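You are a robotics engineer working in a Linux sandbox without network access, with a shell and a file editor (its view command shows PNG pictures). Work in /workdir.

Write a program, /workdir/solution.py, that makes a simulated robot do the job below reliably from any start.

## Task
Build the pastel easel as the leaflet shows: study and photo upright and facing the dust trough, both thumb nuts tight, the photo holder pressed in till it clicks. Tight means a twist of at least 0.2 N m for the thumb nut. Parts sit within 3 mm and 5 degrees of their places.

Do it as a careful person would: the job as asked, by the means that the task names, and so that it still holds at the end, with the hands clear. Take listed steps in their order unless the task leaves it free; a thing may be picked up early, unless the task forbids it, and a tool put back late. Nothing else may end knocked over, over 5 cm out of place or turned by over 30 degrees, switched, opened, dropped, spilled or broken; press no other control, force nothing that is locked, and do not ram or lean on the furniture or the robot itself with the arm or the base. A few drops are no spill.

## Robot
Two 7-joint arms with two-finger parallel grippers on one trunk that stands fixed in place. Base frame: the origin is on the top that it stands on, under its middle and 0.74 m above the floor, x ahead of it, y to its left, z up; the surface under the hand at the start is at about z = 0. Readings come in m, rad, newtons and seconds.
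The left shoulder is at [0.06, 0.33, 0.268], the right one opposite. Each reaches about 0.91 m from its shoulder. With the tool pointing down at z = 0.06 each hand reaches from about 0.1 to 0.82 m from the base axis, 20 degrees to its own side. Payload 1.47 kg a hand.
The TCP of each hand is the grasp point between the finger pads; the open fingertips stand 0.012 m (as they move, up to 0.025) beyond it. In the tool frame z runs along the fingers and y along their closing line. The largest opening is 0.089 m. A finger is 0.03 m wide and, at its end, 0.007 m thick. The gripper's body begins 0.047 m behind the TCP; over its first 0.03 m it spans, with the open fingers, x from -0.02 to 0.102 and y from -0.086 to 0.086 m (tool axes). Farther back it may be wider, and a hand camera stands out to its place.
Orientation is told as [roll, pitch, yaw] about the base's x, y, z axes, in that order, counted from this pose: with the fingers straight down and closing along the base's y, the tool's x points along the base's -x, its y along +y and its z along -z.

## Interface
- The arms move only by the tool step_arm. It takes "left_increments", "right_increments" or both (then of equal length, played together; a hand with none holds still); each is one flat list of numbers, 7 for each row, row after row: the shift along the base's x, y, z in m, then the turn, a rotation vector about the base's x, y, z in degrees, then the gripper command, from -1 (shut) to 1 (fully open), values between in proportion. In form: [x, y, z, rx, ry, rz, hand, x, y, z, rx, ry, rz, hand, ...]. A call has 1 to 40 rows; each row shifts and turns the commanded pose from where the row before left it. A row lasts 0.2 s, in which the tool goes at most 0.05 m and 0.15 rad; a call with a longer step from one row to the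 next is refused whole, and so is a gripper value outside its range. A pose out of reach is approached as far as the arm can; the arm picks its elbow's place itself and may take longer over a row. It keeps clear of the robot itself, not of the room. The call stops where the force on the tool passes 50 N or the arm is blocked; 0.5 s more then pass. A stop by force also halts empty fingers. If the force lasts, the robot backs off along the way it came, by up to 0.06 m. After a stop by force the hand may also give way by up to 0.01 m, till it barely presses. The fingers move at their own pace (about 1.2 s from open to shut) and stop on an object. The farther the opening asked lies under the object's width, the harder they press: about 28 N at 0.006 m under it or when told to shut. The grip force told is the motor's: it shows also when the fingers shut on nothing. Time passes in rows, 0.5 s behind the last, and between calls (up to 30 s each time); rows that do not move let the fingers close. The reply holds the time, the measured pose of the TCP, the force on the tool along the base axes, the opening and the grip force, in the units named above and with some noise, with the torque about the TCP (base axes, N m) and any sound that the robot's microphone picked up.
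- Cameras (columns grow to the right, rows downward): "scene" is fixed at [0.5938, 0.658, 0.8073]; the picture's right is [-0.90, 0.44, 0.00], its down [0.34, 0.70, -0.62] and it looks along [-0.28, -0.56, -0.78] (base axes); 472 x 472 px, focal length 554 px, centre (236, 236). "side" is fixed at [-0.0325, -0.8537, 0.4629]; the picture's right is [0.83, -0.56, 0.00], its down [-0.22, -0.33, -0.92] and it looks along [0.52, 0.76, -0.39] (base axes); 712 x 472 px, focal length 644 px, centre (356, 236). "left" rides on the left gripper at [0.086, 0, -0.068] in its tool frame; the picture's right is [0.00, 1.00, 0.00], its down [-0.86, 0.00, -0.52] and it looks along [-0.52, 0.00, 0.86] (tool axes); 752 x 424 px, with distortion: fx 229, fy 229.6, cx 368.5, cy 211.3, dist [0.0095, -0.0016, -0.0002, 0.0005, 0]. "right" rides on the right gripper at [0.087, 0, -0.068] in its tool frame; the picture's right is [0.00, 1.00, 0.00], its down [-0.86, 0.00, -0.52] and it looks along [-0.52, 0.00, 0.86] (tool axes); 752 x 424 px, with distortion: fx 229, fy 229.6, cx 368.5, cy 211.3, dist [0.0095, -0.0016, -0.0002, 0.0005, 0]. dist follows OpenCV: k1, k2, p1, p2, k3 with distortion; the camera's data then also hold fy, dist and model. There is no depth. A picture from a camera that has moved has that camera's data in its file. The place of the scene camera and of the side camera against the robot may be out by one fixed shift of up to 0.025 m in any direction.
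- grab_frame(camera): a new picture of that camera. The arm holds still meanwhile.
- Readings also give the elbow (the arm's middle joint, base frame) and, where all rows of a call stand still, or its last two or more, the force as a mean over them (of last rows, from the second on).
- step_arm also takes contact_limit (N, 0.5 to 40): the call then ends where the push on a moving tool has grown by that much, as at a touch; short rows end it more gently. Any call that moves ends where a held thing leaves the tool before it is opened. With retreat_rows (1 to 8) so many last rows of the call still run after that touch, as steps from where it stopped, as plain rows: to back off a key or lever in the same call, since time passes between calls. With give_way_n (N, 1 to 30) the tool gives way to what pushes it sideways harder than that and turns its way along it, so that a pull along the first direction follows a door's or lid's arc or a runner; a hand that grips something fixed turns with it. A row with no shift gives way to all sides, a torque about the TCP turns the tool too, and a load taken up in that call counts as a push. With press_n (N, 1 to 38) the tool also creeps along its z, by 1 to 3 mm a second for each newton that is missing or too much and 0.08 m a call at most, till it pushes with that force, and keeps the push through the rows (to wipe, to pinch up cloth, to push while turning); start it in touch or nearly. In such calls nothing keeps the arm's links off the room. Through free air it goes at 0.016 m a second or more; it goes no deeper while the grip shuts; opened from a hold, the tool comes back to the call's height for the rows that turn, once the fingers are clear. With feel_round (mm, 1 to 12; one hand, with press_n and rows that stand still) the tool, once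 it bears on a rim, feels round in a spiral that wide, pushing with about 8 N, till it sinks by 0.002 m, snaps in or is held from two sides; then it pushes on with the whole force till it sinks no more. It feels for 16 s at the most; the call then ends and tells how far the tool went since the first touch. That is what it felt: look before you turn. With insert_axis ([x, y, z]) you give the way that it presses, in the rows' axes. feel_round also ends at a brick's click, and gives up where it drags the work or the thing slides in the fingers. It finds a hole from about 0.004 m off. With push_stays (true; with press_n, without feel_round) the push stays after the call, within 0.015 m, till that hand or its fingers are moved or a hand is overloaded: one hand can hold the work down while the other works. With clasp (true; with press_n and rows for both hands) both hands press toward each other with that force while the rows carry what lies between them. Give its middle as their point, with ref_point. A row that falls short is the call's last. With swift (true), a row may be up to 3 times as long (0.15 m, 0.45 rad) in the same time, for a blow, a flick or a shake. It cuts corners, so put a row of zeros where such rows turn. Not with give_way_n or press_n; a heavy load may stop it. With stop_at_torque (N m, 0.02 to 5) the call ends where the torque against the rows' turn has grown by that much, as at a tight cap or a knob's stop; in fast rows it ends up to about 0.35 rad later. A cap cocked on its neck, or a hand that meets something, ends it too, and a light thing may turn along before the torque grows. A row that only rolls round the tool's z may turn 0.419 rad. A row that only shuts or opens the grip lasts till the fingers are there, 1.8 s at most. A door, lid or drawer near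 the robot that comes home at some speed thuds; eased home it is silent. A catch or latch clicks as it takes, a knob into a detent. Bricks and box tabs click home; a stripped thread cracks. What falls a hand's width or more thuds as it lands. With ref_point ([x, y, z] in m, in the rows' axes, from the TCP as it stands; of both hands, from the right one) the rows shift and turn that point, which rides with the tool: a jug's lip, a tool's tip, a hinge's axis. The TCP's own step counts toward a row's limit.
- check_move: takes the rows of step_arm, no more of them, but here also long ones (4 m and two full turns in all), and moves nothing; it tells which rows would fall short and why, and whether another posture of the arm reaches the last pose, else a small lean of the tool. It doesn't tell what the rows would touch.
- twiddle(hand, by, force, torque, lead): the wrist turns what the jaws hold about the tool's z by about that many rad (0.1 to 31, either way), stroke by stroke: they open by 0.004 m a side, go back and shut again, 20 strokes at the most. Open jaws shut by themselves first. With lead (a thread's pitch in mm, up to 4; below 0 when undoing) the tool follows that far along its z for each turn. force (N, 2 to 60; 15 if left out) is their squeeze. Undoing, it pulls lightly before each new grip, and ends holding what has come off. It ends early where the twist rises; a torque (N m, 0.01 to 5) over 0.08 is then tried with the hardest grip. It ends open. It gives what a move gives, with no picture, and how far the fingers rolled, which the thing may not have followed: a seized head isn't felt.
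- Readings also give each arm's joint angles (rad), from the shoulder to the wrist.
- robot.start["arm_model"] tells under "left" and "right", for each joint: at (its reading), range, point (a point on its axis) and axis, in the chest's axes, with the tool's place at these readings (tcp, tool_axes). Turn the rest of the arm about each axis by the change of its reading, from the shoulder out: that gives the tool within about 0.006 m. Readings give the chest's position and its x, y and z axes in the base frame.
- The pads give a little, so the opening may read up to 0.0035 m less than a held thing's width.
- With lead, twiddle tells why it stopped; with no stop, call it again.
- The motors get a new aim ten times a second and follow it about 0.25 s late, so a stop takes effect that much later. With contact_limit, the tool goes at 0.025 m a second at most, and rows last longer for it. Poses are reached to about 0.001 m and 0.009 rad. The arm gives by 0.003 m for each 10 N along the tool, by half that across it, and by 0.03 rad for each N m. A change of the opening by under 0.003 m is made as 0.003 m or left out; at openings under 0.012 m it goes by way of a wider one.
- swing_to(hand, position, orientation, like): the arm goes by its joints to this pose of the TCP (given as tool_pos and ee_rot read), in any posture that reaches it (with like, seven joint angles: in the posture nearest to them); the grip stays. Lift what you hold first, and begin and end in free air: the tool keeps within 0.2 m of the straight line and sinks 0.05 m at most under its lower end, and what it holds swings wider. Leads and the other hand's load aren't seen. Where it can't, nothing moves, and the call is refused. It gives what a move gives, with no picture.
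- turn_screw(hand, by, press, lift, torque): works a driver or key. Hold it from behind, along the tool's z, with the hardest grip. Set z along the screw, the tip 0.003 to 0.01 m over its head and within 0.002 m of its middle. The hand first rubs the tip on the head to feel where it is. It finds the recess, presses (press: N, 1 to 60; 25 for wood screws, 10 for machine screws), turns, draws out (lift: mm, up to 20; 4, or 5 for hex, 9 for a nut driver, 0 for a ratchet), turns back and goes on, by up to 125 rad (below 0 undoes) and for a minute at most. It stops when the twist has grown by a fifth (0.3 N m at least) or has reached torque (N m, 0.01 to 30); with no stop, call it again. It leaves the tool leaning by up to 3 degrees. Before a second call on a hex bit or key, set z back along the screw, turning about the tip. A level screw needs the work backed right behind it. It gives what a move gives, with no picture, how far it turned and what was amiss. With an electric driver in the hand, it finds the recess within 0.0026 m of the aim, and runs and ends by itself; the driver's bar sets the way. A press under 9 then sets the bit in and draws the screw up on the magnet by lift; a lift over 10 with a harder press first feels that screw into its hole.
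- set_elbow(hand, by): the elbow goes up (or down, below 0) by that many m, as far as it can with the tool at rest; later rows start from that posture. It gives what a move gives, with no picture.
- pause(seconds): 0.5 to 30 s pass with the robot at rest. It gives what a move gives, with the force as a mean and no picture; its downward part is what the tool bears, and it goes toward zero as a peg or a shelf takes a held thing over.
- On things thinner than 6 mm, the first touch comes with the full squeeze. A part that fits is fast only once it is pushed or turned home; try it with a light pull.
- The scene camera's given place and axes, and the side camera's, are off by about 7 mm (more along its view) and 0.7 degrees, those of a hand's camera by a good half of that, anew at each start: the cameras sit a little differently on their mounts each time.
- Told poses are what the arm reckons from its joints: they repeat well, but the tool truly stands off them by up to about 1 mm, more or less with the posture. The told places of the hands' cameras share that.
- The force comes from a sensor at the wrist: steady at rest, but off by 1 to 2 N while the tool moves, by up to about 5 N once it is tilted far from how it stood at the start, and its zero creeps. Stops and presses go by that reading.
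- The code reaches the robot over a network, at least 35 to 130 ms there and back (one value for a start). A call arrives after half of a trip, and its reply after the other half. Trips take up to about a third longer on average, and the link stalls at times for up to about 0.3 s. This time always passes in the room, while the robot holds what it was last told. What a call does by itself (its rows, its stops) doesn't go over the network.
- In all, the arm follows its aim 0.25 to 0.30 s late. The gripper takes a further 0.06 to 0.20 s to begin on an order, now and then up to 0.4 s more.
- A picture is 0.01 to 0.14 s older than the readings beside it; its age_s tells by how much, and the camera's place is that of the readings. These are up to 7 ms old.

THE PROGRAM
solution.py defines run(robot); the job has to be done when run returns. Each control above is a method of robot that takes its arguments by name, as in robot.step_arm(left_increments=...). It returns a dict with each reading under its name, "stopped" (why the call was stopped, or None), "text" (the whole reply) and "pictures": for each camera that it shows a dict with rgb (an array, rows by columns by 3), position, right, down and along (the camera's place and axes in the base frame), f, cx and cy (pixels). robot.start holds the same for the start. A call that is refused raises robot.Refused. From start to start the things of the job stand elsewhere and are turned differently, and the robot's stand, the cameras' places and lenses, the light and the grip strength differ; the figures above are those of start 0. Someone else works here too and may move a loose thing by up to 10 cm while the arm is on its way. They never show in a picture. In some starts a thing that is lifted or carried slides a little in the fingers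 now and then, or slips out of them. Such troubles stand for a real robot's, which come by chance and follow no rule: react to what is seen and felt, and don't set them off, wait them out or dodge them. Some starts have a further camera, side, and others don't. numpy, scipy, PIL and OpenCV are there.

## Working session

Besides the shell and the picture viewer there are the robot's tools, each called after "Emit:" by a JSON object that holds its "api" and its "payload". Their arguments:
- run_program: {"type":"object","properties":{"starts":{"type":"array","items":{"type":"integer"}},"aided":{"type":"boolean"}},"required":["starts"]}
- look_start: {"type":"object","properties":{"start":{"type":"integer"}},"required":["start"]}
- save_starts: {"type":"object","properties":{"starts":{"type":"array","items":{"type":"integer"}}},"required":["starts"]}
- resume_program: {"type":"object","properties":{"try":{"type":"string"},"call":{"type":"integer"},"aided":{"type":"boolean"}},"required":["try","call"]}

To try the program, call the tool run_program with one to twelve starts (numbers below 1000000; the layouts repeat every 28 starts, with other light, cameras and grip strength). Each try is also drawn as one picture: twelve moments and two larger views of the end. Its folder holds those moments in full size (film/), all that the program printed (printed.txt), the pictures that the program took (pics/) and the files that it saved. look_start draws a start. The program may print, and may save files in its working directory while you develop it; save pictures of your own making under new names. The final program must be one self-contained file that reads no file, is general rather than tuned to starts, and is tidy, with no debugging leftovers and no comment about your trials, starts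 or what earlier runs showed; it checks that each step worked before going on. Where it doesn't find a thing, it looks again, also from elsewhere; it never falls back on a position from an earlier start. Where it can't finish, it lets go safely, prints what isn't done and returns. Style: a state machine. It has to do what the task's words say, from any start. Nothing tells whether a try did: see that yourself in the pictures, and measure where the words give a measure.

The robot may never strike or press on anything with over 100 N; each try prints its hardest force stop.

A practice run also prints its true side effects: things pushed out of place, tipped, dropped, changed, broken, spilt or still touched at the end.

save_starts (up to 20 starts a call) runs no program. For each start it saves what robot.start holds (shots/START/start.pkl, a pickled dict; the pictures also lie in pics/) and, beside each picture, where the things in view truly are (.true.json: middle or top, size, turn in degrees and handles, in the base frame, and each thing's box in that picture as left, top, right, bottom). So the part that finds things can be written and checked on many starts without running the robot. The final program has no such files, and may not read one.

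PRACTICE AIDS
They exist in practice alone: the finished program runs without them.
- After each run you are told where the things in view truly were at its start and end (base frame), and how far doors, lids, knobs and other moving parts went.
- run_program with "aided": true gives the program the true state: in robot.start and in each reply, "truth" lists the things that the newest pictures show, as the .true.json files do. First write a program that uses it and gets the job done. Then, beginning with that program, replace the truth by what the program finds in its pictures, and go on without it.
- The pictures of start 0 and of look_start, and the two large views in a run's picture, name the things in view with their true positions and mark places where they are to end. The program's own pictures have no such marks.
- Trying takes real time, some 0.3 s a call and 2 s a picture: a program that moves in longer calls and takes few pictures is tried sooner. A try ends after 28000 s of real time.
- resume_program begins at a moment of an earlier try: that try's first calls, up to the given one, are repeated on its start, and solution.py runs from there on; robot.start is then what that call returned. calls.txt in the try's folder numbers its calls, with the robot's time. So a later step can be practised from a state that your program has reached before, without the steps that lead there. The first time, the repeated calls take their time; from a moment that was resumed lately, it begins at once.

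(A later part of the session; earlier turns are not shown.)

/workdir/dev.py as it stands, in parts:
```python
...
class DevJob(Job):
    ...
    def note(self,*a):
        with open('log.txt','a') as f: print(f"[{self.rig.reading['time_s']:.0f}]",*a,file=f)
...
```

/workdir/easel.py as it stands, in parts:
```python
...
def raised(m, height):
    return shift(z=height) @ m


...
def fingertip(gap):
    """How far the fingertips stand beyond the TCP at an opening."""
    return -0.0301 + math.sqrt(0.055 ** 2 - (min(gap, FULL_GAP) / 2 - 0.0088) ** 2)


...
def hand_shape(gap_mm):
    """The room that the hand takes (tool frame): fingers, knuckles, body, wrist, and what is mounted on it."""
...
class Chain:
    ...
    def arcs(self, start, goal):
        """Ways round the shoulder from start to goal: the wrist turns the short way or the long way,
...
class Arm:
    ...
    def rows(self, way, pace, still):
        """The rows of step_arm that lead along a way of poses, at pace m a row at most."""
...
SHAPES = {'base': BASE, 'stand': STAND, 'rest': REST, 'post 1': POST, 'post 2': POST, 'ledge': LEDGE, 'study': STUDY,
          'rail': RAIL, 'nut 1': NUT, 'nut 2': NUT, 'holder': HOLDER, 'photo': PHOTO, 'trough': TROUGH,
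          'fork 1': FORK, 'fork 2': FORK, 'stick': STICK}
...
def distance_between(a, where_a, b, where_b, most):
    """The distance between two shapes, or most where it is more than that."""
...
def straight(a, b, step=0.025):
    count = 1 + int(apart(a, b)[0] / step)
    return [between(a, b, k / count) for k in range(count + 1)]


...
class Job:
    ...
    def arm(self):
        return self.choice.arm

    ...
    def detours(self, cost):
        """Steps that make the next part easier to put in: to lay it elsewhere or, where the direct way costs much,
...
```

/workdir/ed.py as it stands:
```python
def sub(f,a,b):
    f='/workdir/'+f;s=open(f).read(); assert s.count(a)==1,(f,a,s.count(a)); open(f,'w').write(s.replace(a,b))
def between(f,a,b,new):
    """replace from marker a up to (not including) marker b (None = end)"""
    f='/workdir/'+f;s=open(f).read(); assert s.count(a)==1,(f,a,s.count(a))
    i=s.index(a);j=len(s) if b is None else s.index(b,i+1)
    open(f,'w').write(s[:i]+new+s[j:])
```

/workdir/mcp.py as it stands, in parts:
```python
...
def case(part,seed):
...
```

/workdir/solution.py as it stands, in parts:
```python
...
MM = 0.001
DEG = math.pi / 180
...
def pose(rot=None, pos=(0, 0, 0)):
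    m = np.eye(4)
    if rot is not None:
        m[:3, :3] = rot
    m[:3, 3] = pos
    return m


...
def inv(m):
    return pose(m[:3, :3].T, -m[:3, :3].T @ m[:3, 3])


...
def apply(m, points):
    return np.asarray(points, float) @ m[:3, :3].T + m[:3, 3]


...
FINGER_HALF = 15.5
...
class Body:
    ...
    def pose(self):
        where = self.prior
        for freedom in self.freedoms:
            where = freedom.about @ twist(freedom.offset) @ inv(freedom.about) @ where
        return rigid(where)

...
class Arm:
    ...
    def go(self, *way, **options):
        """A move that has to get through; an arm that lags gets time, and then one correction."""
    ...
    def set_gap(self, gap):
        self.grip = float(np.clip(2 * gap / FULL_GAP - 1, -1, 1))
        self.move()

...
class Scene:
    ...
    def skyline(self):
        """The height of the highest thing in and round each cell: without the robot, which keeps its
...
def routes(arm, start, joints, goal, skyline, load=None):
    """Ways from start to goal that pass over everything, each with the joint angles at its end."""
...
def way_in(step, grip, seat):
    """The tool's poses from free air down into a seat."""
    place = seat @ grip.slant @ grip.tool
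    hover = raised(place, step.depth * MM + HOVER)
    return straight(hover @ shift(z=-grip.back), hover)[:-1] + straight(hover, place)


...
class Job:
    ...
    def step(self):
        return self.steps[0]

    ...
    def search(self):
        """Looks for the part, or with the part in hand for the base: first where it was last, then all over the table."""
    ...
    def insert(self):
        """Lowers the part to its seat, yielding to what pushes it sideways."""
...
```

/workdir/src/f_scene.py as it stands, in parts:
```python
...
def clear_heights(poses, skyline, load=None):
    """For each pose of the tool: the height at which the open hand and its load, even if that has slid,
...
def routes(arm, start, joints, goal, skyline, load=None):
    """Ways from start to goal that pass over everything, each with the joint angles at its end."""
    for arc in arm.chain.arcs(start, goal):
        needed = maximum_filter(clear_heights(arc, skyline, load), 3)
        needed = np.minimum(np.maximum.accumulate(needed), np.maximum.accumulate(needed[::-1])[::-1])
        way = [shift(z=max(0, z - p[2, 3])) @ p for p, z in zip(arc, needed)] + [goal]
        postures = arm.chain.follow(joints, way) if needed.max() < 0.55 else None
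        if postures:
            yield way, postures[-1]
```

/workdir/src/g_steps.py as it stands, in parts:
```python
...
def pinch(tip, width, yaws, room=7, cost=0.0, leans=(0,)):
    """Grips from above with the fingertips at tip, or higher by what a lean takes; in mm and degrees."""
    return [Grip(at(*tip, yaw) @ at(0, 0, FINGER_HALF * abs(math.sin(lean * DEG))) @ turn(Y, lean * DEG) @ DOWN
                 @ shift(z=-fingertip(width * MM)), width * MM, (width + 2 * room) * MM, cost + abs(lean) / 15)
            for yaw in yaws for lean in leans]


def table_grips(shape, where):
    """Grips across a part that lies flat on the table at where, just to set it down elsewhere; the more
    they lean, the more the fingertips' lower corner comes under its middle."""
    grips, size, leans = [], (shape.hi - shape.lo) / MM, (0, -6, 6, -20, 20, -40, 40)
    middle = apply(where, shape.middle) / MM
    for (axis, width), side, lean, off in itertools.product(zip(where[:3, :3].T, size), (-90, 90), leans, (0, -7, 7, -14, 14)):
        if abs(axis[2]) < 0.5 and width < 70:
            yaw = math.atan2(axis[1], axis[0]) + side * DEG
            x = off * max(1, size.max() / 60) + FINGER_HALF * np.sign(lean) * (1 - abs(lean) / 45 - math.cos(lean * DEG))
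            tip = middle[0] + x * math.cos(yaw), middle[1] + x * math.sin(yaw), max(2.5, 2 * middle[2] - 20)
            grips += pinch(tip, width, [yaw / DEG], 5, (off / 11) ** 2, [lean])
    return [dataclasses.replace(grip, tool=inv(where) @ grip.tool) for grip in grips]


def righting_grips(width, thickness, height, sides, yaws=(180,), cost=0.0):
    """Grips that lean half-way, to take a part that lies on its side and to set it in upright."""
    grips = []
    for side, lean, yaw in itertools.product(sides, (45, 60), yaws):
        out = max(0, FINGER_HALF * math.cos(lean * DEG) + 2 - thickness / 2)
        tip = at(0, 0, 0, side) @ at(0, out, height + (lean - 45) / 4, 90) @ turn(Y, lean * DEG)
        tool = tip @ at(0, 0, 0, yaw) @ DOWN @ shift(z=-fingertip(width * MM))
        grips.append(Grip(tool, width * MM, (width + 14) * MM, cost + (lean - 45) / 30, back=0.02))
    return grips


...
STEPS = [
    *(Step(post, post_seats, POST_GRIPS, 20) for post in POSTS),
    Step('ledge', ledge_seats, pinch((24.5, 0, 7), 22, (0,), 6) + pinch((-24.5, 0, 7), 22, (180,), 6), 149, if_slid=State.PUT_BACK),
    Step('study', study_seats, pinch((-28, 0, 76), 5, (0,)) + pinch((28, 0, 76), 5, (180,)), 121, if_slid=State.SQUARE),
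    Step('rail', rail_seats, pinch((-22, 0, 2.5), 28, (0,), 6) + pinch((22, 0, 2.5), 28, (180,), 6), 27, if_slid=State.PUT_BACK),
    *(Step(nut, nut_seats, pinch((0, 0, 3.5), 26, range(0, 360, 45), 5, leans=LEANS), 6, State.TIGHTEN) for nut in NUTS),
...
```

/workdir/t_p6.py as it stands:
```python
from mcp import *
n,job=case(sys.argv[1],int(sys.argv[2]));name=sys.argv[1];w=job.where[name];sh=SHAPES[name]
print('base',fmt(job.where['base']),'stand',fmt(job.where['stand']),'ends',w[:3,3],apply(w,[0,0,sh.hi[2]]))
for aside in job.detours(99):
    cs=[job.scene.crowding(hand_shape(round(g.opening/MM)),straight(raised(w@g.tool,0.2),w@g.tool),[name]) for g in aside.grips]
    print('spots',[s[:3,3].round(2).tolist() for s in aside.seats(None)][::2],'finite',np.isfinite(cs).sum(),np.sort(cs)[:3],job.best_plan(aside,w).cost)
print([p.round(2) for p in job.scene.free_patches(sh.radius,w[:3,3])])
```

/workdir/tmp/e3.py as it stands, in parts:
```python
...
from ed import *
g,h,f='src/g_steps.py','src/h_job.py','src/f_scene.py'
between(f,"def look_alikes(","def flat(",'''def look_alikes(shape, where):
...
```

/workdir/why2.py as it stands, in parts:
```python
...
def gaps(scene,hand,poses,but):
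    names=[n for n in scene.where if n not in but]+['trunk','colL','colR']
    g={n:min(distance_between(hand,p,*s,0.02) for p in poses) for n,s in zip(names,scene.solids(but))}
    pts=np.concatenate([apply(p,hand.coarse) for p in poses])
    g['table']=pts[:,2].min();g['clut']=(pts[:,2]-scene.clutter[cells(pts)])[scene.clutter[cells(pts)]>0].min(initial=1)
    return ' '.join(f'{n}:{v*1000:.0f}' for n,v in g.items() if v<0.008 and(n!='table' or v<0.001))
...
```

```bash
cd /workdir && python - <<'E'
from ed import *
sub('src/f_scene.py','''    """Ways from start to goal that pass over everything, each with the joint angles at its end."""
    for arc in arm.chain.arcs(start, goal):
        needed = maximum_filter(clear_heights(arc, skyline, load), 3)
''','''    """Ways from start to goal that pass over everything, each with the joint angles at its end.
    A load that starts right by the trunk only rises along it."""
    for arc in arm.chain.arcs(start, goal):
        needed = clear_heights(arc, skyline, load)
        needed[0] = min(needed[0], 0.4)
        needed = maximum_filter(needed, 3)
''')
E
python build.py; (timeout 560 python mcp.py 'post 2' 0 60 > tmp/p2_new.txt 2>&1 & (timeout 280 python mcp.py 'fork 2' 200 240 > tmp/f2_new.txt 2>&1;timeout 280 python mcp.py 'post 1' 116 146 > tmp/p1_new.txt 2>&1); wait); for f in tmp/p2_new.txt tmp/f2_new.txt tmp/p1_new.txt; do wc -l $f; grep -E 'FAILED|\[[a-z]|>.*>|:([6-9]|1[0-9])\.[0-9][lr][0-9]+ DONE' $f | cut -c1-170; done
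```

```text
60 tmp/p2_new.txt
7 22 [0.18 0.34 0.01] up [-1. -0.] >:3.8l65 >:3.9l4 :0.1l0 DONE DONE 7s
30 2 [0.4  0.27 0.01] up [0. 1.] [post 2 PLAN no way to hold the post 2] [post 2 PLAN no way to hold the post 2] FAILED post 2 FAILED 5s
32 21 [0.46 0.05 0.01] up [1. 0.] [post 2 PLAN no way to hold the post 2] [post 2 PLAN no way to hold the post 2] FAILED post 2 FAILED 4s
41 16 [0.27 0.08 0.04] up [-1. -0.] >:1.0l0 >:3.9l4 :0.1l0 DONE DONE 6s
45 22 [0.25 0.24 0.01] up [ 0. -1.] >:1.2l35 :3.9l14 [post 2 BANNED] >:0.8l0 :3.9l14 DONE DONE 4s
22 tmp/f2_new.txt
200 0 [0.25 0.15 0.01] up [0. 1.] >:0.4l0 >:4.1r1 :1.2r4 DONE DONE 29s
207 2 [0.33 0.21 0.01] up [0. 1.] :8.9l13 [fork 2 BANNED] >:9.3l1 :0.2l3 DONE DONE 27s
209 17 [0.16 0.15 0.01] up [ 0. -1.] >:2.6l0 >:4.1r3 :1.4r6 DONE DONE 32s
210 6 [0.3  0.16 0.01] up [-1. -0.] >:2.4l7 >:3.9l4 :0.3l0 DONE DONE 34s
217 18 [0.18 0.23 0.01] up [-1. -0.] [fork 2 PLAN no way to hold the fork 2] [fork 2 PLAN no way to hold the fork 2] FAILED fork 2 FAILED 30s
218 14 [0.25 0.17 0.01] up [1. 0.] :7.5l18 DONE DONE 4s
219 3 [0.18 0.32 0.01] up [ 0. -1.] >:2.0l50 >:3.8l3 :1.3l3 DONE DONE 29s
30 tmp/p1_new.txt
121 6 [0.39 0.19 0.01] up [-1. -0.] :8.2l17 DONE DONE 2s
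```

```bash
cd /workdir && cat >> t_p6.py <<'E'
for nm,p in job.where.items():
    if nm!=name:
        d=distance_between(sh,w,SHAPES[nm],p,0.05)
        if d<0.05: print('  near',nm,round(d*1000))
E
python t_p6.py 'post 2' 30; python t_p6.py 'post 2' 32;  python t_p6.py 'fork 2' 217; cut -c1-120 tmp/f2_new.txt
```

```text
base [300.6 108.4  -0. ] [  0.     0.   -17.57] stand [282.1 354.1   0. ] [  0.     0.   -91.43] ends [0.374 0.177 0.014] [0.426 0.366 0.014]
spots [[0.26, -0.03, 0.04]] finite 0 [inf inf inf] inf
spots [[0.29, 0.07, 0.03], [0.29, 0.07, 0.03]] finite 0 [inf inf inf] inf
spots [[0.26, -0.03, 0.04]] finite 0 [inf inf inf] inf
[]
  near base 7
  near stand 9
  near study 25
base [353.5  45.6  -0. ] [  0.    -0.   -74.31] stand [384.1 340.1  -0. ] [  0.     0.   -89.74] ends [ 0.486 -0.041  0.013] [0.44  0.15  0.013]
spots [[0.33, -0.06, 0.04]] finite 0 [inf inf inf] inf
spots [[0.31, 0.03, 0.03], [0.31, 0.03, 0.03]] finite 0 [inf inf inf] inf
spots [[0.33, -0.06, 0.04]] finite 0 [inf inf inf] inf
[]
  near base 11
base [176.2  50.9  -0. ] [-0.   0.  84.5] stand [360.  363.4   0. ] [  0.     0.01 -97.23] ends [0.208 0.211 0.008] [0.144 0.243 0.008]
spots [[0.39, 0.17, 0.01], [0.38, 0.02, 0.01], [0.52, 0.53, 0.01]] finite 0 [inf inf inf] inf
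spots [[0.38, 0.14, 0.0], [0.38, 0.14, 0.0], [0.4, -0.02, 0.0], [0.4, -0.02, 0.0], [0.49, 0.54, 0.0], [0.49, 0.54, 0.0], [0.22, 0.05, 0.03], [0.22, 0.05, 0.03]] finite 0 [inf inf inf] inf
spots [[0.39, 0.17, 0.01], [0.43, -0.03, 0.01], [0.52, 0.53, 0.01]] finite 0 [inf inf inf] inf
[array([0.38, 0.14, 0.  ]), array([ 0.4 , -0.02,  0.  ]), array([0.49, 0.54, 0.  ]), array([0.23, 0.54, 0.  ]), array([ 0.23, -0.17,  0.  ]), array([ 0.5 , -0.28,  0.  ]), array([ 0.23, -0.38,  0.  ]), array([ 0.5 , -0.43,  0.  ])]
  near base 4
  near post 2 47
200 0 [0.25 0.15 0.01] up [0. 1.] >:0.4l0 >:4.1r1 :1.2r4 DONE DONE 29s
201 6 [0.35 0.14 0.01] up [ 0. -1.] >:1.9l2 :3.8l14 DONE DONE 5s
202 4 [0.16 0.24 0.01] up [1. 0.] >:1.5l50 :4.6l18 DONE DONE 3s
203 7 [ 0.31 -0.18  0.01] up [1. 0.] >:6.3r28 :5.2r19 DONE DONE 5s
204 18 [0.16 0.31 0.01] up [0. 1.] :4.1l13 DONE DONE 0s
205 13 [0.09 0.11 0.01] up [1. 0.] >:1.2l35 :4.7l18 DONE DONE 4s
206 13 [0.26 0.28 0.01] up [1. 0.] >:0.9l0 :4.4r18 DONE DONE 5s
207 2 [0.33 0.21 0.01] up [0. 1.] :8.9l13 [fork 2 BANNED] >:9.3l1 :0.2l3 DONE DONE 27s
208 21 [ 0.35 -0.07  0.04] up [ 0. -1.] >:5.0r62 :3.7r15 DONE DONE 4s
209 17 [0.16 0.15 0.01] up [ 0. -1.] >:2.6l0 >:4.1r3 :1.4r6 DONE DONE 32s
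210 6 [0.3  0.16 0.01] up [-1. -0.] >:2.4l7 >:3.9l4 :0.3l0 DONE DONE 34s
211 3 [0.18 0.25 0.01] up [-1. -0.] >:2.8l22 :5.1l16 DONE DONE 6s
212 0 [0.24 0.18 0.01] up [1. 0.] >:0.2l0 :4.3r18 DONE DONE 5s
213 4 [0.19 0.21 0.01] up [-1. -0.] >:0.5l0 :4.2l16 DONE DONE 4s
214 0 [0.23 0.18 0.01] up [-1. -0.] >:0.2l0 :3.2l16 DONE DONE 5s
215 20 [0.21 0.17 0.01] up [ 0. -1.] :3.2l14 DONE DONE 0s
216 24 [0.17 0.29 0.01] up [1. 0.] >:2.0l50 :4.2l18 DONE DONE 4s
217 18 [0.18 0.23 0.01] up [-1. -0.] [fork 2 PLAN no way to hold the fork 2] [fork 2 PLAN no way to hold the fork 2] FAI
218 14 [0.25 0.17 0.01] up [1. 0.] :7.5l18 DONE DONE 4s
219 3 [0.18 0.32 0.01] up [ 0. -1.] >:2.0l50 >:3.8l3 :1.3l3 DONE DONE 29s
220 19 [0.21 0.26 0.01] up [ 0. -1.] >:0.9l5 :5.2l15 DONE DONE 4s
221 8 [0.21 0.22 0.01] up [-1. -0.] >:1.2l35 :4.4r17 DONE DONE 4s
```

```bash
cd /workdir && python - <<'E'
from ed import *
between('src/g_steps.py',"def table_grips(shape, where):","def righting_grips(",
'''def table_grips(shape, where):
    """Grips across a part that lies flat on the table at where, just to set it down elsewhere; the more
    they lean, the more the fingertips' lower corner comes under its middle. Shallow ones fit into narrow gaps."""
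    grips, size, leans = [], (shape.hi - shape.lo) / MM, (0, -6, 6, -20, 20, -40, 40)
    middle = apply(where, shape.middle) / MM
    for (axis, width), side, lean, off in itertools.product(zip(where[:3, :3].T, size), (-90, 90), leans, (0, -7, 7, -14, 14)):
        if abs(axis[2]) < 0.5 and width < 75:
            yaw = math.atan2(axis[1], axis[0]) + side * DEG
            x = off * max(1, size.max() / 60) + FINGER_HALF * np.sign(lean) * (1 - abs(lean) / 45 - math.cos(lean * DEG))
            for depth, room, cost in [(20, 5, 0)] + [(8, 2, 2)] * (lean == 0):
                tip = middle[0] + x * math.cos(yaw), middle[1] + x * math.sin(yaw), max(2.5, 2 * middle[2] - depth)
                grips += pinch(tip, width, [yaw / DEG], room, cost + (off / 11) ** 2 + (width > 50), [lean])
    return [dataclasses.replace(grip, tool=inv(where) @ grip.tool) for grip in grips]


''')
E
python build.py; (python mcp.py 'post 2' 30 33 & python mcp.py 'fork 2' 217 218; wait) | cut -c1-150
cat > x_drop.py <<'E'
"""dev only: practise the recovery of fallen parts"""
import sys,os,re
sys.path.insert(0,'/workdir')
from dev import *
# start: part, fraction of the way (None: no practice drop), force standing up
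CASES={111:('post 2',None,0),120:('post 1',.6,1),121:('post 1',.9,1),122:('fork 1',.6,1),123:('post 2',.7,0),124:('post 2',.5,0),125:('post 2',.85,0),
       126:('post 1',.4,0),127:('post 2',1.,0),128:('fork 1',.85,1)}
class Drop(DevJob):
    dropped=False
    def aim(self):
        if self.dropped or self.f is None or self.step.part!=self.part: return DevJob.aim(self)
        self.dropped=True;arm=self.arm
        goal=way_in(self.step,self.choice.grip,self.seat)[0]
        way=next(routes(arm,arm.aim,arm.joints,goal,self.scene.skyline(),arm.load))[0]
        arm.go(*way[:max(1,int(len(way)*self.f))],still=0)
        self.note('DROP at',arm.pose[:3,3])
        arm.set_gap(arm.gap+0.004);arm.set_gap(0)
    def best_plan(self,step,where,good=0.0):
        plan=DevJob.best_plan(self,step,where,good)
        if self.force and step.depth and where[2,2]<0.5: plan.cost=math.inf
        return plan
def run(robot):
    n=int(re.search(r'start(\d+)',os.getcwd()).group(1))
    job=Drop(robot);job.part,job.f,job.force=CASES[n];job.steps=[s for s in STEPS if s.part in (job.part,job.part[:-1]+'1')]
    try: job.run()
    except Exception:
        job.note('CRASH',traceback.format_exc());raise
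E
cp x_drop.py solution.py
```

```text
30 2 [0.4  0.27 0.01] up [0. 1.] [post 2 PLAN no way to hold the post 2] [post 2 PLAN no way to hold the post 2] FAILED post 2 FAILED 6s
217 18 [0.18 0.23 0.01] up [-1. -0.] >:6.6l119 :3.6l16 DONE DONE 7s
31 13 [0.31 0.17 0.04] up [1. 0.] >:1.5l4 :4.0l18 DONE DONE 2s
32 21 [0.46 0.05 0.01] up [1. 0.] [post 2 PLAN no way to hold the post 2] [post 2 PLAN no way to hold the post 2] FAILED post 2 FAILED 5s
```

```bash
cd /workdir && cat > t_p7.py <<'E'
from mcp import *
n,job=case(sys.argv[1],int(sys.argv[2]));name=sys.argv[1];w=job.where[name];sh=SHAPES[name]
aside=next(job.detours(99));rows=[]
for g in aside.grips:
    hand=hand_shape(round(g.opening/MM));poses=straight(raised(w@g.tool,0.2),w@g.tool)
    gaps={nm:min(distance_between(hand,p,SHAPES[nm],q,0.02) for p in poses) for nm,q in job.where.items() if nm!=name}
    rows.append((min(gaps.values()),min(gaps,key=gaps.get),g.cost,g.opening,np.round(apply(w@g.tool,Z*fingertip(g.width)),3)))
for r in sorted(rows,key=lambda r:-r[0])[:6]: print(r)
E
python t_p7.py 'post 2' 32;python t_p7.py 'post 2' 30
```

```text
(np.float64(0.0002354882912520076), 'base', np.float64(3.6198347107438016), np.float64(0.032), array([0.452, 0.099, 0.018]))
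(np.float64(0.0002354882912520076), 'base', np.float64(3.6198347107438016), np.float64(0.032), array([0.452, 0.099, 0.018]))
(np.float64(0.00023515834684537107), 'base', np.float64(2.4049586776859506), np.float64(0.032), array([0.458, 0.076, 0.018]))
(np.float64(0.00023515834684537107), 'base', np.float64(2.4049586776859506), np.float64(0.032), array([0.458, 0.076, 0.018]))
(np.float64(0.00023481617697902746), 'base', np.float64(2.0), np.float64(0.032), array([0.463, 0.054, 0.018]))
(np.float64(0.00023481617697902746), 'base', np.float64(2.0), np.float64(0.032), array([0.463, 0.054, 0.018]))
(np.float64(-0.0027781648578672005), 'stand', np.float64(2.9531680440771346), np.float64(0.036000000000000004), array([0.389, 0.233, 0.013]))
(np.float64(-0.002778164857867284), 'stand', np.float64(2.9531680440771346), np.float64(0.036000000000000004), array([0.389, 0.233, 0.013]))
(np.float64(-0.0033360260135842923), 'study', np.float64(4.2865013774104685), np.float64(0.036000000000000004), array([0.409, 0.306, 0.018]))
(np.float64(-0.0033360260135844033), 'study', np.float64(4.2865013774104685), np.float64(0.036000000000000004), array([0.409, 0.306, 0.018]))
(np.float64(-0.00417790392397098), 'study', np.float64(2.0198347107438015), np.float64(0.036000000000000004), array([0.388, 0.229, 0.01 ]))
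(np.float64(-0.0045071292093154525), 'study', np.float64(2.0198347107438015), np.float64(0.036000000000000004), array([0.388, 0.229, 0.01 ]))
```

Emit:
{"api": "run_program", "payload": {"starts": [111,120,121,122,123,124,125,126,127,128], "aided": true}}

```text
start 111: the program ran to its end; ended at 254 s after 147 calls; force stops 0; side effects: none; picture: runs/032_start111/film.png
truly, at the start (base frame, m): easel base middle [0.228, -0.091, 0.015], turned 4.0 degrees; grooved post middle [0.286, 0.338, 0.104], turned -86.0 degrees; hand rest fork middle [0.221, 0.334, 0.046], turned -86.0 degrees; grooved post middle [0.29, 0.278, 0.104], turned 94.0 degrees; hand rest fork middle [0.224, 0.284, 0.046], turned -86.0 degrees; mounted sunset study middle [0.361, 0.267, 0.066], turned -86.0 degrees; ledge rail middle [0.383, -0.474, 0.014], turned -174.0 degrees; top rail middle [0.313, -0.286, 0.019], turned 11.0 degrees; small photo card middle [0.315, 0.206, 0.044], turned -86.0 degrees; dust trough middle [0.324, -0.345, 0.023], turned 11.0 degrees; red hand rest stick middle [0.335, -0.401, 0.018], turned 11.0 degrees; thumb nut middle [0.223, 0.229, 0.033], turned -86.0 degrees; thumb nut middle [0.226, 0.179, 0.033], turned -86.0 degrees; photo holder middle [0.239, 0.092, 0.008], turned -88.0 degrees; easel leaflet middle [0.567, -0.051, 0.133], turned -89.0 degrees; grey batten rest middle [0.318, -0.314, 0.009], turned -79.0 degrees
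truly, at the end (base frame, m): easel base middle [0.228, -0.091, 0.015], turned 4.0 degrees; grooved post middle [0.327, -0.048, 0.108], turned -176.0 degrees; hand rest fork middle [0.221, 0.334, 0.046], turned -86.0 degrees; grooved post middle [0.124, -0.063, 0.108], turned 4.0 degrees; hand rest fork middle [0.224, 0.284, 0.046], turned -86.0 degrees; mounted sunset study middle [0.361, 0.267, 0.066], turned -86.0 degrees; ledge rail middle [0.383, -0.474, 0.014], turned -174.0 degrees; top rail middle [0.313, -0.286, 0.019], turned 11.0 degrees; small photo card middle [0.315, 0.206, 0.044], turned -86.0 degrees; dust trough middle [0.324, -0.345, 0.023], turned 11.0 degrees; red hand rest stick middle [0.335, -0.401, 0.018], turned 11.0 degrees; thumb nut middle [0.223, 0.229, 0.033], turned -86.0 degrees; thumb nut middle [0.226, 0.179, 0.033], turned -86.0 degrees; photo holder middle [0.239, 0.092, 0.008], turned -88.0 degrees; small yellow bottle middle [0.299, -0.57, 0.056], turned -75.0 degrees; red spray head middle [0.3, -0.645, 0.008], turned -90.0 degrees
The easel is built.

start 120: the program ran to its end; ended at 292 s after 175 calls; force stops 0; side effects: none; picture: runs/032_start120/film.png
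truly, at the start (base frame, m): easel base middle [0.314, 0.001, 0.015], turned -48.0 degrees; grooved post middle [0.346, 0.4, 0.104], turned -109.0 degrees; hand rest fork middle [0.284, 0.421, 0.046], turned -109.0 degrees; grooved post middle [0.327, 0.344, 0.104], turned 71.0 degrees; hand rest fork middle [0.268, 0.374, 0.046], turned -109.0 degrees; mounted sunset study middle [0.389, 0.307, 0.066], turned -109.0 degrees; ledge rail middle [0.466, -0.225, 0.026], turned -6.0 degrees; top rail middle [0.46, -0.282, 0.019], turned -6.0 degrees; small photo card middle [0.323, 0.268, 0.044], turned -109.0 degrees; dust trough middle [0.455, -0.341, 0.023], turned -6.0 degrees; red hand rest stick middle [0.449, -0.398, 0.018], turned -6.0 degrees; thumb nut middle [0.246, 0.323, 0.033], turned -109.0 degrees; thumb nut middle [0.23, 0.276, 0.033], turned -109.0 degrees; photo holder middle [0.522, 0.171, 0.008], turned -114.0 degrees; grey batten rest middle [0.458, -0.31, 0.009], turned -96.0 degrees; grey parts stand middle [0.317, 0.331, 0.017], turned -109.0 degrees
truly, at the end (base frame, m): easel base middle [0.314, 0.001, 0.015], turned -48.0 degrees; grooved post middle [0.272, 0.101, 0.108], turned -49.0 degrees; hand rest fork middle [0.284, 0.421, 0.046], turned -109.0 degrees; grooved post middle [0.327, 0.344, 0.104], turned 71.0 degrees; hand rest fork middle [0.268, 0.374, 0.046], turned -109.0 degrees; mounted sunset study middle [0.389, 0.307, 0.066], turned -109.0 degrees; ledge rail middle [0.466, -0.225, 0.026], turned -6.0 degrees; top rail middle [0.46, -0.282, 0.019], turned -6.0 degrees; small photo card middle [0.323, 0.268, 0.044], turned -109.0 degrees; dust trough middle [0.455, -0.341, 0.023], turned -6.0 degrees; red hand rest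 stick middle [0.449, -0.398, 0.018], turned -6.0 degrees; thumb nut middle [0.246, 0.323, 0.033], turned -109.0 degrees; thumb nut middle [0.23, 0.276, 0.033], turned -109.0 degrees; photo holder middle [0.522, 0.171, 0.008], turned -114.0 degrees; red spray head middle [0.3, -0.595, 0.008], turned -90.0 degrees; small yellow bottle middle [0.3, -0.52, 0.056], turned -75.0 degrees
truly, parts that move: light switch rocker turns from -7 (shut) to 7 (open) degrees: 7 at the start, 7 to 7 on the way, 7 at the end
The easel is built.

start 121: the program ran to its end; ended at 279 s after 147 calls; force stops 0; side effects: none; picture: runs/032_start121/film.png
truly, at the start (base frame, m): easel base middle [0.323, -0.074, 0.015], turned 150.0 degrees; grooved post middle [0.375, 0.302, 0.104], turned -94.0 degrees; hand rest fork middle [0.31, 0.307, 0.046], turned -94.0 degrees; grooved post middle [0.37, 0.243, 0.104], turned 86.0 degrees; hand rest fork middle [0.306, 0.258, 0.046], turned -94.0 degrees; mounted sunset study middle [0.439, 0.222, 0.066], turned -94.0 degrees; ledge rail middle [0.349, -0.308, 0.026], turned 21.0 degrees; top rail middle [0.37, -0.361, 0.019], turned 21.0 degrees; small photo card middle [0.385, 0.168, 0.044], turned -94.0 degrees; dust trough middle [0.391, -0.417, 0.023], turned 21.0 degrees; red hand rest stick middle [0.412, -0.47, 0.018], turned 21.0 degrees; thumb nut middle [0.297, 0.203, 0.033], turned -94.0 degrees; thumb nut middle [0.293, 0.153, 0.033], turned -94.0 degrees; photo holder middle [0.228, 0.125, 0.008], turned -143.0 degrees; easel leaflet middle [0.615, -0.016, 0.133], turned -87.0 degrees; grey batten rest middle [0.38, -0.387, 0.009], turned -69.0 degrees
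truly, at the end (base frame, m): easel base middle [0.323, -0.074, 0.015], turned 150.0 degrees; grooved post middle [0.218, -0.052, 0.108], turned -30.0 degrees; hand rest fork middle [0.31, 0.307, 0.046], turned -94.0 degrees; grooved post middle [0.37, 0.243, 0.104], turned 86.0 degrees; hand rest fork middle [0.306, 0.258, 0.046], turned -94.0 degrees; mounted sunset study middle [0.439, 0.222, 0.066], turned -94.0 degrees; ledge rail middle [0.349, -0.308, 0.026], turned 21.0 degrees; top rail middle [0.37, -0.361, 0.019], turned 21.0 degrees; small photo card middle [0.385, 0.168, 0.044], turned -94.0 degrees; dust trough middle [0.391, -0.417, 0.023], turned 21.0 degrees; red hand rest stick middle [0.412, -0.47, 0.018], turned 21.0 degrees; thumb nut middle [0.297, 0.203, 0.033], turned -94.0 degrees; thumb nut middle [0.293, 0.153, 0.033], turned -94.0 degrees; photo holder middle [0.228, 0.125, 0.008], turned -143.0 degrees; small yellow bottle middle [0.3, -0.57, 0.056], turned -75.0 degrees; red spray head middle [0.3, -0.645, 0.008], turned -90.0 degrees
The easel is built.

start 122: the program ran to its end; ended at 415 s after 204 calls; force stops 0; side effects: none; picture: runs/032_start122/film.png
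truly, at the start (base frame, m): easel base middle [0.244, 0.012, 0.015], turned -38.0 degrees; grooved post middle [0.348, 0.393, 0.104], turned -103.0 degrees; hand rest fork middle [0.285, 0.408, 0.046], turned -103.0 degrees; grooved post middle [0.335, 0.335, 0.104], turned 77.0 degrees; hand rest fork middle [0.274, 0.359, 0.046], turned -103.0 degrees; mounted sunset study middle [0.401, 0.305, 0.066], turned -103.0 degrees; ledge rail middle [0.387, -0.217, 0.026], turned -3.0 degrees; top rail middle [0.356, -0.293, 0.019], turned 9.0 degrees; small photo card middle [0.339, 0.259, 0.044], turned -103.0 degrees; dust trough middle [0.365, -0.352, 0.023], turned 9.0 degrees; red hand rest stick middle [0.373, -0.408, 0.018], turned 9.0 degrees; thumb nut middle [0.257, 0.306, 0.033], turned -103.0 degrees; thumb nut middle [0.246, 0.257, 0.033], turned -103.0 degrees; photo holder middle [0.515, 0.308, 0.008], turned 2.0 degrees; grey parts stand middle [0.327, 0.321, 0.017], turned -103.0 degrees; easel leaflet middle [0.641, 0.004, 0.133], turned -87.0 degrees
truly, at the end (base frame, m): easel base middle [0.244, 0.012, 0.015], turned -38.0 degrees; grooved post middle [0.348, 0.393, 0.104], turned -103.0 degrees; hand rest fork middle [0.309, -0.108, 0.05], turned 142.0 degrees; grooved post middle [0.335, 0.335, 0.104], turned 77.0 degrees; hand rest fork middle [0.274, 0.359, 0.046], turned -103.0 degrees; mounted sunset study middle [0.401, 0.305, 0.066], turned -103.0 degrees; ledge rail middle [0.387, -0.217, 0.026], turned -3.0 degrees; top rail middle [0.356, -0.293, 0.019], turned 9.0 degrees; small photo card middle [0.339, 0.259, 0.044], turned -103.0 degrees; dust trough middle [0.365, -0.352, 0.023], turned 9.0 degrees; red hand rest stick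 middle [0.373, -0.408, 0.018], turned 9.0 degrees; thumb nut middle [0.257, 0.306, 0.033], turned -103.0 degrees; thumb nut middle [0.246, 0.257, 0.033], turned -103.0 degrees; photo holder middle [0.515, 0.308, 0.008], turned 2.0 degrees; red spray head middle [0.3, -0.595, 0.008], turned -90.0 degrees; small yellow bottle middle [0.3, -0.52, 0.056], turned -75.0 degrees
The easel is built.

start 123: the program ran to its end; ended at 303 s after 173 calls; force stops 0; side effects: none; picture: runs/032_start123/film.png
truly, at the start (base frame, m): easel base middle [0.232, -0.046, 0.015], turned -3.0 degrees; grooved post middle [0.392, 0.292, 0.104], turned -72.0 degrees; hand rest fork middle [0.33, 0.273, 0.046], turned -72.0 degrees; grooved post middle [0.411, 0.235, 0.104], turned 108.0 degrees; hand rest fork middle [0.346, 0.225, 0.046], turned -72.0 degrees; mounted sunset study middle [0.482, 0.242, 0.066], turned -72.0 degrees; ledge rail middle [0.412, -0.233, 0.026], turned -28.0 degrees; top rail middle [0.385, -0.283, 0.019], turned -28.0 degrees; small photo card middle [0.452, 0.172, 0.044], turned -72.0 degrees; dust trough middle [0.357, -0.336, 0.023], turned -28.0 degrees; red hand rest stick middle [0.329, -0.386, 0.018], turned -28.0 degrees; thumb nut middle [0.358, 0.171, 0.033], turned -72.0 degrees; thumb nut middle [0.373, 0.124, 0.033], turned -72.0 degrees; photo holder middle [0.234, 0.218, 0.008], turned -27.0 degrees; grey parts stand middle [0.41, 0.219, 0.017], turned -72.0 degrees; grey batten rest middle [0.372, -0.308, 0.009], turned -118.0 degrees
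truly, at the end (base frame, m): easel base middle [0.232, -0.046, 0.015], turned -3.0 degrees; grooved post middle [0.336, -0.016, 0.108], turned 177.0 degrees; hand rest fork middle [0.33, 0.273, 0.046], turned -72.0 degrees; grooved post middle [0.132, -0.006, 0.108], turned -3.0 degrees; hand rest fork middle [0.346, 0.225, 0.046], turned -72.0 degrees; mounted sunset study middle [0.482, 0.242, 0.066], turned -72.0 degrees; ledge rail middle [0.412, -0.233, 0.026], turned -28.0 degrees; top rail middle [0.385, -0.283, 0.019], turned -28.0 degrees; small photo card middle [0.452, 0.172, 0.044], turned -72.0 degrees; dust trough middle [0.357, -0.336, 0.023], turned -28.0 degrees; red hand rest stick middle [0.329, -0.386, 0.018], turned -28.0 degrees; thumb nut middle [0.358, 0.171, 0.033], turned -72.0 degrees; thumb nut middle [0.373, 0.124, 0.033], turned -72.0 degrees; photo holder middle [0.234, 0.218, 0.008], turned -27.0 degrees; small yellow bottle middle [0.299, -0.62, 0.056], turned -75.0 degrees; small teal bottle middle [0.38, -0.62, 0.056], turned -105.0 degrees
truly, parts that move: light switch rocker turns from -7 (shut) to 7 (open) degrees: 7 at the start, 7 to 7 on the way, 7 at the end
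The easel is built.

start 124: the program ran to its end; ended at 313 s after 172 calls; force stops 0; side effects: none; picture: runs/032_start124/film.png
truly, at the start (base frame, m): easel base middle [0.352, -0.02, 0.015], turned -177.0 degrees; grooved post middle [0.402, 0.329, 0.104], turned -89.0 degrees; hand rest fork middle [0.337, 0.328, 0.046], turned -89.0 degrees; grooved post middle [0.404, 0.269, 0.104], turned 91.0 degrees; hand rest fork middle [0.338, 0.278, 0.046], turned -89.0 degrees; mounted sunset study middle [0.474, 0.256, 0.066], turned -89.0 degrees; ledge rail middle [0.278, -0.2, 0.026], turned 172.0 degrees; top rail middle [0.282, -0.274, 0.019], turned -13.0 degrees; small photo card middle [0.426, 0.197, 0.044], turned -89.0 degrees; dust trough middle [0.269, -0.332, 0.023], turned -13.0 degrees; red hand rest stick middle [0.256, -0.388, 0.018], turned -13.0 degrees; thumb nut middle [0.335, 0.223, 0.033], turned -89.0 degrees; thumb nut middle [0.336, 0.173, 0.033], turned -89.0 degrees; photo holder middle [0.258, 0.172, 0.008], turned -97.0 degrees; easel leaflet middle [0.635, 0.015, 0.133], turned -90.0 degrees; grey parts stand middle [0.399, 0.254, 0.017], turned -89.0 degrees
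truly, at the end (base frame, m): easel base middle [0.352, -0.02, 0.015], turned -177.0 degrees; grooved post middle [0.251, -0.06, 0.108], turned 3.0 degrees; hand rest fork middle [0.337, 0.328, 0.046], turned -89.0 degrees; grooved post middle [0.455, -0.05, 0.108], turned -177.0 degrees; hand rest fork middle [0.338, 0.278, 0.046], turned -89.0 degrees; mounted sunset study middle [0.474, 0.256, 0.066], turned -89.0 degrees; ledge rail middle [0.278, -0.2, 0.026], turned 172.0 degrees; top rail middle [0.282, -0.274, 0.019], turned -13.0 degrees; small photo card middle [0.426, 0.197, 0.044], turned -89.0 degrees; dust trough middle [0.269, -0.332, 0.023], turned -13.0 degrees; red hand rest stick middle [0.256, -0.388, 0.018], turned -13.0 degrees; thumb nut middle [0.335, 0.223, 0.033], turned -89.0 degrees; thumb nut middle [0.336, 0.173, 0.033], turned -89.0 degrees; photo holder middle [0.258, 0.172, 0.008], turned -97.0 degrees; red spray head middle [0.3, -0.595, 0.008], turned -90.0 degrees; small yellow bottle middle [0.3, -0.52, 0.056], turned -75.0 degrees
The easel is built.

start 125: the program ran to its end; ended at 306 s after 175 calls; force stops 0; side effects: none; picture: runs/032_start125/film.png
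truly, at the start (base frame, m): easel base middle [0.27, 0.088, 0.015], turned -142.0 degrees; grooved post middle [0.329, 0.494, 0.104], turned -97.0 degrees; hand rest fork middle [0.264, 0.501, 0.046], turned -97.0 degrees; grooved post middle [0.322, 0.434, 0.104], turned 83.0 degrees; hand rest fork middle [0.258, 0.451, 0.046], turned -97.0 degrees; mounted sunset study middle [0.39, 0.411, 0.066], turned -97.0 degrees; ledge rail middle [0.395, -0.104, 0.026], turned 0.0 degrees; top rail middle [0.395, -0.161, 0.019], turned 0.0 degrees; small photo card middle [0.334, 0.359, 0.044], turned -97.0 degrees; dust trough middle [0.394, -0.343, 0.011], turned -6.0 degrees; red hand rest stick middle [0.394, -0.279, 0.018], turned 0.0 degrees; thumb nut middle [0.247, 0.397, 0.033], turned -97.0 degrees; thumb nut middle [0.241, 0.348, 0.033], turned -97.0 degrees; photo holder middle [0.515, 0.289, 0.008], turned 177.0 degrees; grey batten rest middle [0.394, -0.189, 0.009], turned -90.0 degrees; easel leaflet middle [0.643, 0.1, 0.133], turned -90.0 degrees
truly, at the end (base frame, m): easel base middle [0.27, 0.088, 0.015], turned -142.0 degrees; grooved post middle [0.372, 0.124, 0.108], turned -142.0 degrees; hand rest fork middle [0.264, 0.501, 0.046], turned -97.0 degrees; grooved post middle [0.211, -0.002, 0.108], turned 38.0 degrees; hand rest fork middle [0.258, 0.451, 0.046], turned -97.0 degrees; mounted sunset study middle [0.39, 0.411, 0.066], turned -97.0 degrees; ledge rail middle [0.395, -0.104, 0.026], turned 0.0 degrees; top rail middle [0.395, -0.161, 0.019], turned 0.0 degrees; small photo card middle [0.334, 0.359, 0.044], turned -97.0 degrees; dust trough middle [0.394, -0.343, 0.011], turned -6.0 degrees; red hand rest stick middle [0.394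, -0.279, 0.018], turned 0.0 degrees; thumb nut middle [0.247, 0.397, 0.033], turned -97.0 degrees; thumb nut middle [0.241, 0.348, 0.033], turned -97.0 degrees; photo holder middle [0.515, 0.289, 0.008], turned 177.0 degrees; pump stand middle [0.38, -0.958, 0.046], turned 0.0 degrees; red spray head middle [0.3, -0.495, 0.008], turned -90.0 degrees
The easel is built.

start 126: the program ran to its end; ended at 1547 s after 1170 calls; force stops 0; side effects: none; picture: runs/032_start126/film.png
truly, at the start (base frame, m): easel base middle [0.352, 0.007, 0.015], turned -86.0 degrees; grooved post middle [0.404, 0.413, 0.104], turned -95.0 degrees; hand rest fork middle [0.339, 0.419, 0.046], turned -95.0 degrees; grooved post middle [0.399, 0.353, 0.104], turned 85.0 degrees; hand rest fork middle [0.335, 0.369, 0.046], turned -95.0 degrees; mounted sunset study middle [0.467, 0.332, 0.066], turned -95.0 degrees; ledge rail middle [0.343, -0.243, 0.026], turned -19.0 degrees; top rail middle [0.324, -0.297, 0.019], turned -19.0 degrees; small photo card middle [0.413, 0.279, 0.044], turned -95.0 degrees; dust trough middle [0.304, -0.354, 0.023], turned -19.0 degrees; red hand rest stick middle [0.285, -0.408, 0.018], turned -19.0 degrees; thumb nut middle [0.325, 0.315, 0.033], turned -95.0 degrees; thumb nut middle [0.32, 0.265, 0.033], turned -95.0 degrees; photo holder middle [0.502, 0.138, 0.008], turned -131.0 degrees; grey parts stand middle [0.392, 0.339, 0.017], turned -95.0 degrees; easel leaflet middle [0.652, 0.015, 0.133], turned -90.0 degrees
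truly, at the end (base frame, m): easel base middle [0.352, 0.007, 0.015], turned -86.0 degrees; grooved post middle [0.404, 0.321, 0.082], turned -68.0 degrees; hand rest fork middle [0.339, 0.419, 0.046], turned -95.0 degrees; grooved post middle [0.388, 0.355, 0.105], turned 86.0 degrees; hand rest fork middle [0.335, 0.369, 0.046], turned -95.0 degrees; mounted sunset study middle [0.469, 0.332, 0.066], turned -95.0 degrees; ledge rail middle [0.343, -0.243, 0.026], turned -19.0 degrees; top rail middle [0.324, -0.297, 0.019], turned -19.0 degrees; small photo card middle [0.413, 0.278, 0.044], turned -95.0 degrees; dust trough middle [0.304, -0.354, 0.023], turned -19.0 degrees; red hand rest stick middle [0.285, -0.408, 0.018], turned -19.0 degrees; thumb nut middle [0.325, 0.315, 0.033], turned -95.0 degrees; thumb nut middle [0.32, 0.264, 0.033], turned -96.0 degrees; photo holder middle [0.502, 0.138, 0.008], turned -131.0 degrees; red spray head middle [0.3, -0.595, 0.008], turned -90.0 degrees; small yellow bottle middle [0.3, -0.52, 0.056], turned -75.0 degrees
truly, parts that move: light switch rocker turns from -7 (shut) to 7 (open) degrees: 7 at the start, 7 to 7 on the way, 7 at the end
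Not done: post 1. Last setback: the post 1 is not to be seen

start 127: the program ran to its end; ended at 312 s after 175 calls; force stops 0; side effects: none; picture: runs/032_start127/film.png
truly, at the start (base frame, m): easel base middle [0.352, -0.009, 0.015], turned -88.0 degrees; grooved post middle [0.413, 0.412, 0.104], turned -93.0 degrees; hand rest fork middle [0.348, 0.416, 0.046], turned -93.0 degrees; grooved post middle [0.41, 0.353, 0.104], turned 87.0 degrees; hand rest fork middle [0.345, 0.366, 0.046], turned -93.0 degrees; mounted sunset study middle [0.479, 0.334, 0.066], turned -93.0 degrees; ledge rail middle [0.495, -0.214, 0.014], turned -77.0 degrees; top rail middle [0.228, -0.083, 0.007], turned -94.0 degrees; small photo card middle [0.426, 0.278, 0.044], turned -93.0 degrees; dust trough middle [0.465, -0.439, 0.011], turned 15.0 degrees; red hand rest stick middle [0.384, -0.379, 0.018], turned 0.0 degrees; thumb nut middle [0.337, 0.312, 0.033], turned -93.0 degrees; thumb nut middle [0.334, 0.262, 0.033], turned -93.0 degrees; photo holder middle [0.235, 0.371, 0.008], turned 142.0 degrees; grey batten rest middle [0.385, -0.29, 0.009], turned -90.0 degrees; grey parts stand middle [0.404, 0.338, 0.017], turned -93.0 degrees
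truly, at the end (base frame, m): easel base middle [0.352, -0.009, 0.015], turned -88.0 degrees; grooved post middle [0.384, 0.094, 0.108], turned -88.0 degrees; hand rest fork middle [0.348, 0.416, 0.046], turned -93.0 degrees; grooved post middle [0.39, -0.11, 0.108], turned 92.0 degrees; hand rest fork middle [0.345, 0.366, 0.046], turned -93.0 degrees; mounted sunset study middle [0.479, 0.334, 0.066], turned -93.0 degrees; ledge rail middle [0.495, -0.214, 0.014], turned -77.0 degrees; top rail middle [0.228, -0.083, 0.007], turned -94.0 degrees; small photo card middle [0.426, 0.278, 0.044], turned -93.0 degrees; dust trough middle [0.465, -0.439, 0.011], turned 15.0 degrees; red hand rest stick middle [0.384, -0.379, 0.018], turned 0.0 degrees; thumb nut middle [0.337, 0.312, 0.033], turned -93.0 degrees; thumb nut middle [0.334, 0.262, 0.033], turned -93.0 degrees; photo holder middle [0.235, 0.371, 0.008], turned 142.0 degrees; red spray head middle [0.3, -0.595, 0.008], turned -90.0 degrees; small yellow bottle middle [0.299, -0.52, 0.056], turned -75.0 degrees
truly, parts that move: light switch rocker turns from -7 (shut) to 7 (open) degrees: 7 at the start, 7 to 7 on the way, 7 at the end
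The easel is built.

start 128: the program ran to its end; ended at 1603 s after 1116 calls; force stops 0; side effects: none; picture: runs/032_start128/film.png
truly, at the start (base frame, m): easel base middle [0.269, 0.085, 0.015], turned 19.0 degrees; grooved post middle [0.3, 0.454, 0.104], turned -91.0 degrees; hand rest fork middle [0.235, 0.455, 0.046], turned -91.0 degrees; grooved post middle [0.299, 0.394, 0.104], turned 89.0 degrees; hand rest fork middle [0.234, 0.405, 0.046], turned -91.0 degrees; mounted sunset study middle [0.369, 0.377, 0.066], turned -91.0 degrees; ledge rail middle [0.344, -0.099, 0.014], turned 174.0 degrees; top rail middle [0.425, -0.241, 0.019], turned 13.0 degrees; small photo card middle [0.318, 0.32, 0.044], turned -91.0 degrees; dust trough middle [0.438, -0.3, 0.023], turned 13.0 degrees; red hand rest stick middle [0.45, -0.355, 0.018], turned 13.0 degrees; thumb nut middle [0.228, 0.35, 0.033], turned -91.0 degrees; thumb nut middle [0.227, 0.3, 0.033], turned -91.0 degrees; photo holder middle [0.188, 0.456, 0.008], turned -84.0 degrees; easel leaflet middle [0.567, 0.1, 0.133], turned -86.0 degrees; grey parts stand middle [0.294, 0.379, 0.017], turned -91.0 degrees
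truly, at the end (base frame, m): easel base middle [0.269, 0.085, 0.015], turned 19.0 degrees; grooved post middle [0.3, 0.454, 0.104], turned -91.0 degrees; hand rest fork middle [0.228, 0.108, 0.038], turned 116.0 degrees; grooved post middle [0.299, 0.394, 0.104], turned 89.0 degrees; hand rest fork middle [0.234, 0.405, 0.046], turned -91.0 degrees; mounted sunset study middle [0.369, 0.377, 0.066], turned -91.0 degrees; ledge rail middle [0.344, -0.099, 0.014], turned 174.0 degrees; top rail middle [0.425, -0.241, 0.019], turned 13.0 degrees; small photo card middle [0.318, 0.32, 0.044], turned -91.0 degrees; dust trough middle [0.438, -0.3, 0.023], turned 13.0 degrees; red hand rest stick middle [0.45, -0.355, 0.018], turned 13.0 degrees; thumb nut middle [0.228, 0.35, 0.033], turned -91.0 degrees; thumb nut middle [0.227, 0.3, 0.033], turned -91.0 degrees; photo holder middle [0.188, 0.456, 0.008], turned -84.0 degrees; sprayer leaflet middle [0.583, -0.74, 0.133], turned -90.0 degrees; yellow spray head middle [0.32, -0.545, 0.008], turned -90.0 degrees
Not done: fork 1. Last setback: the fork 1 is not to be seen
```

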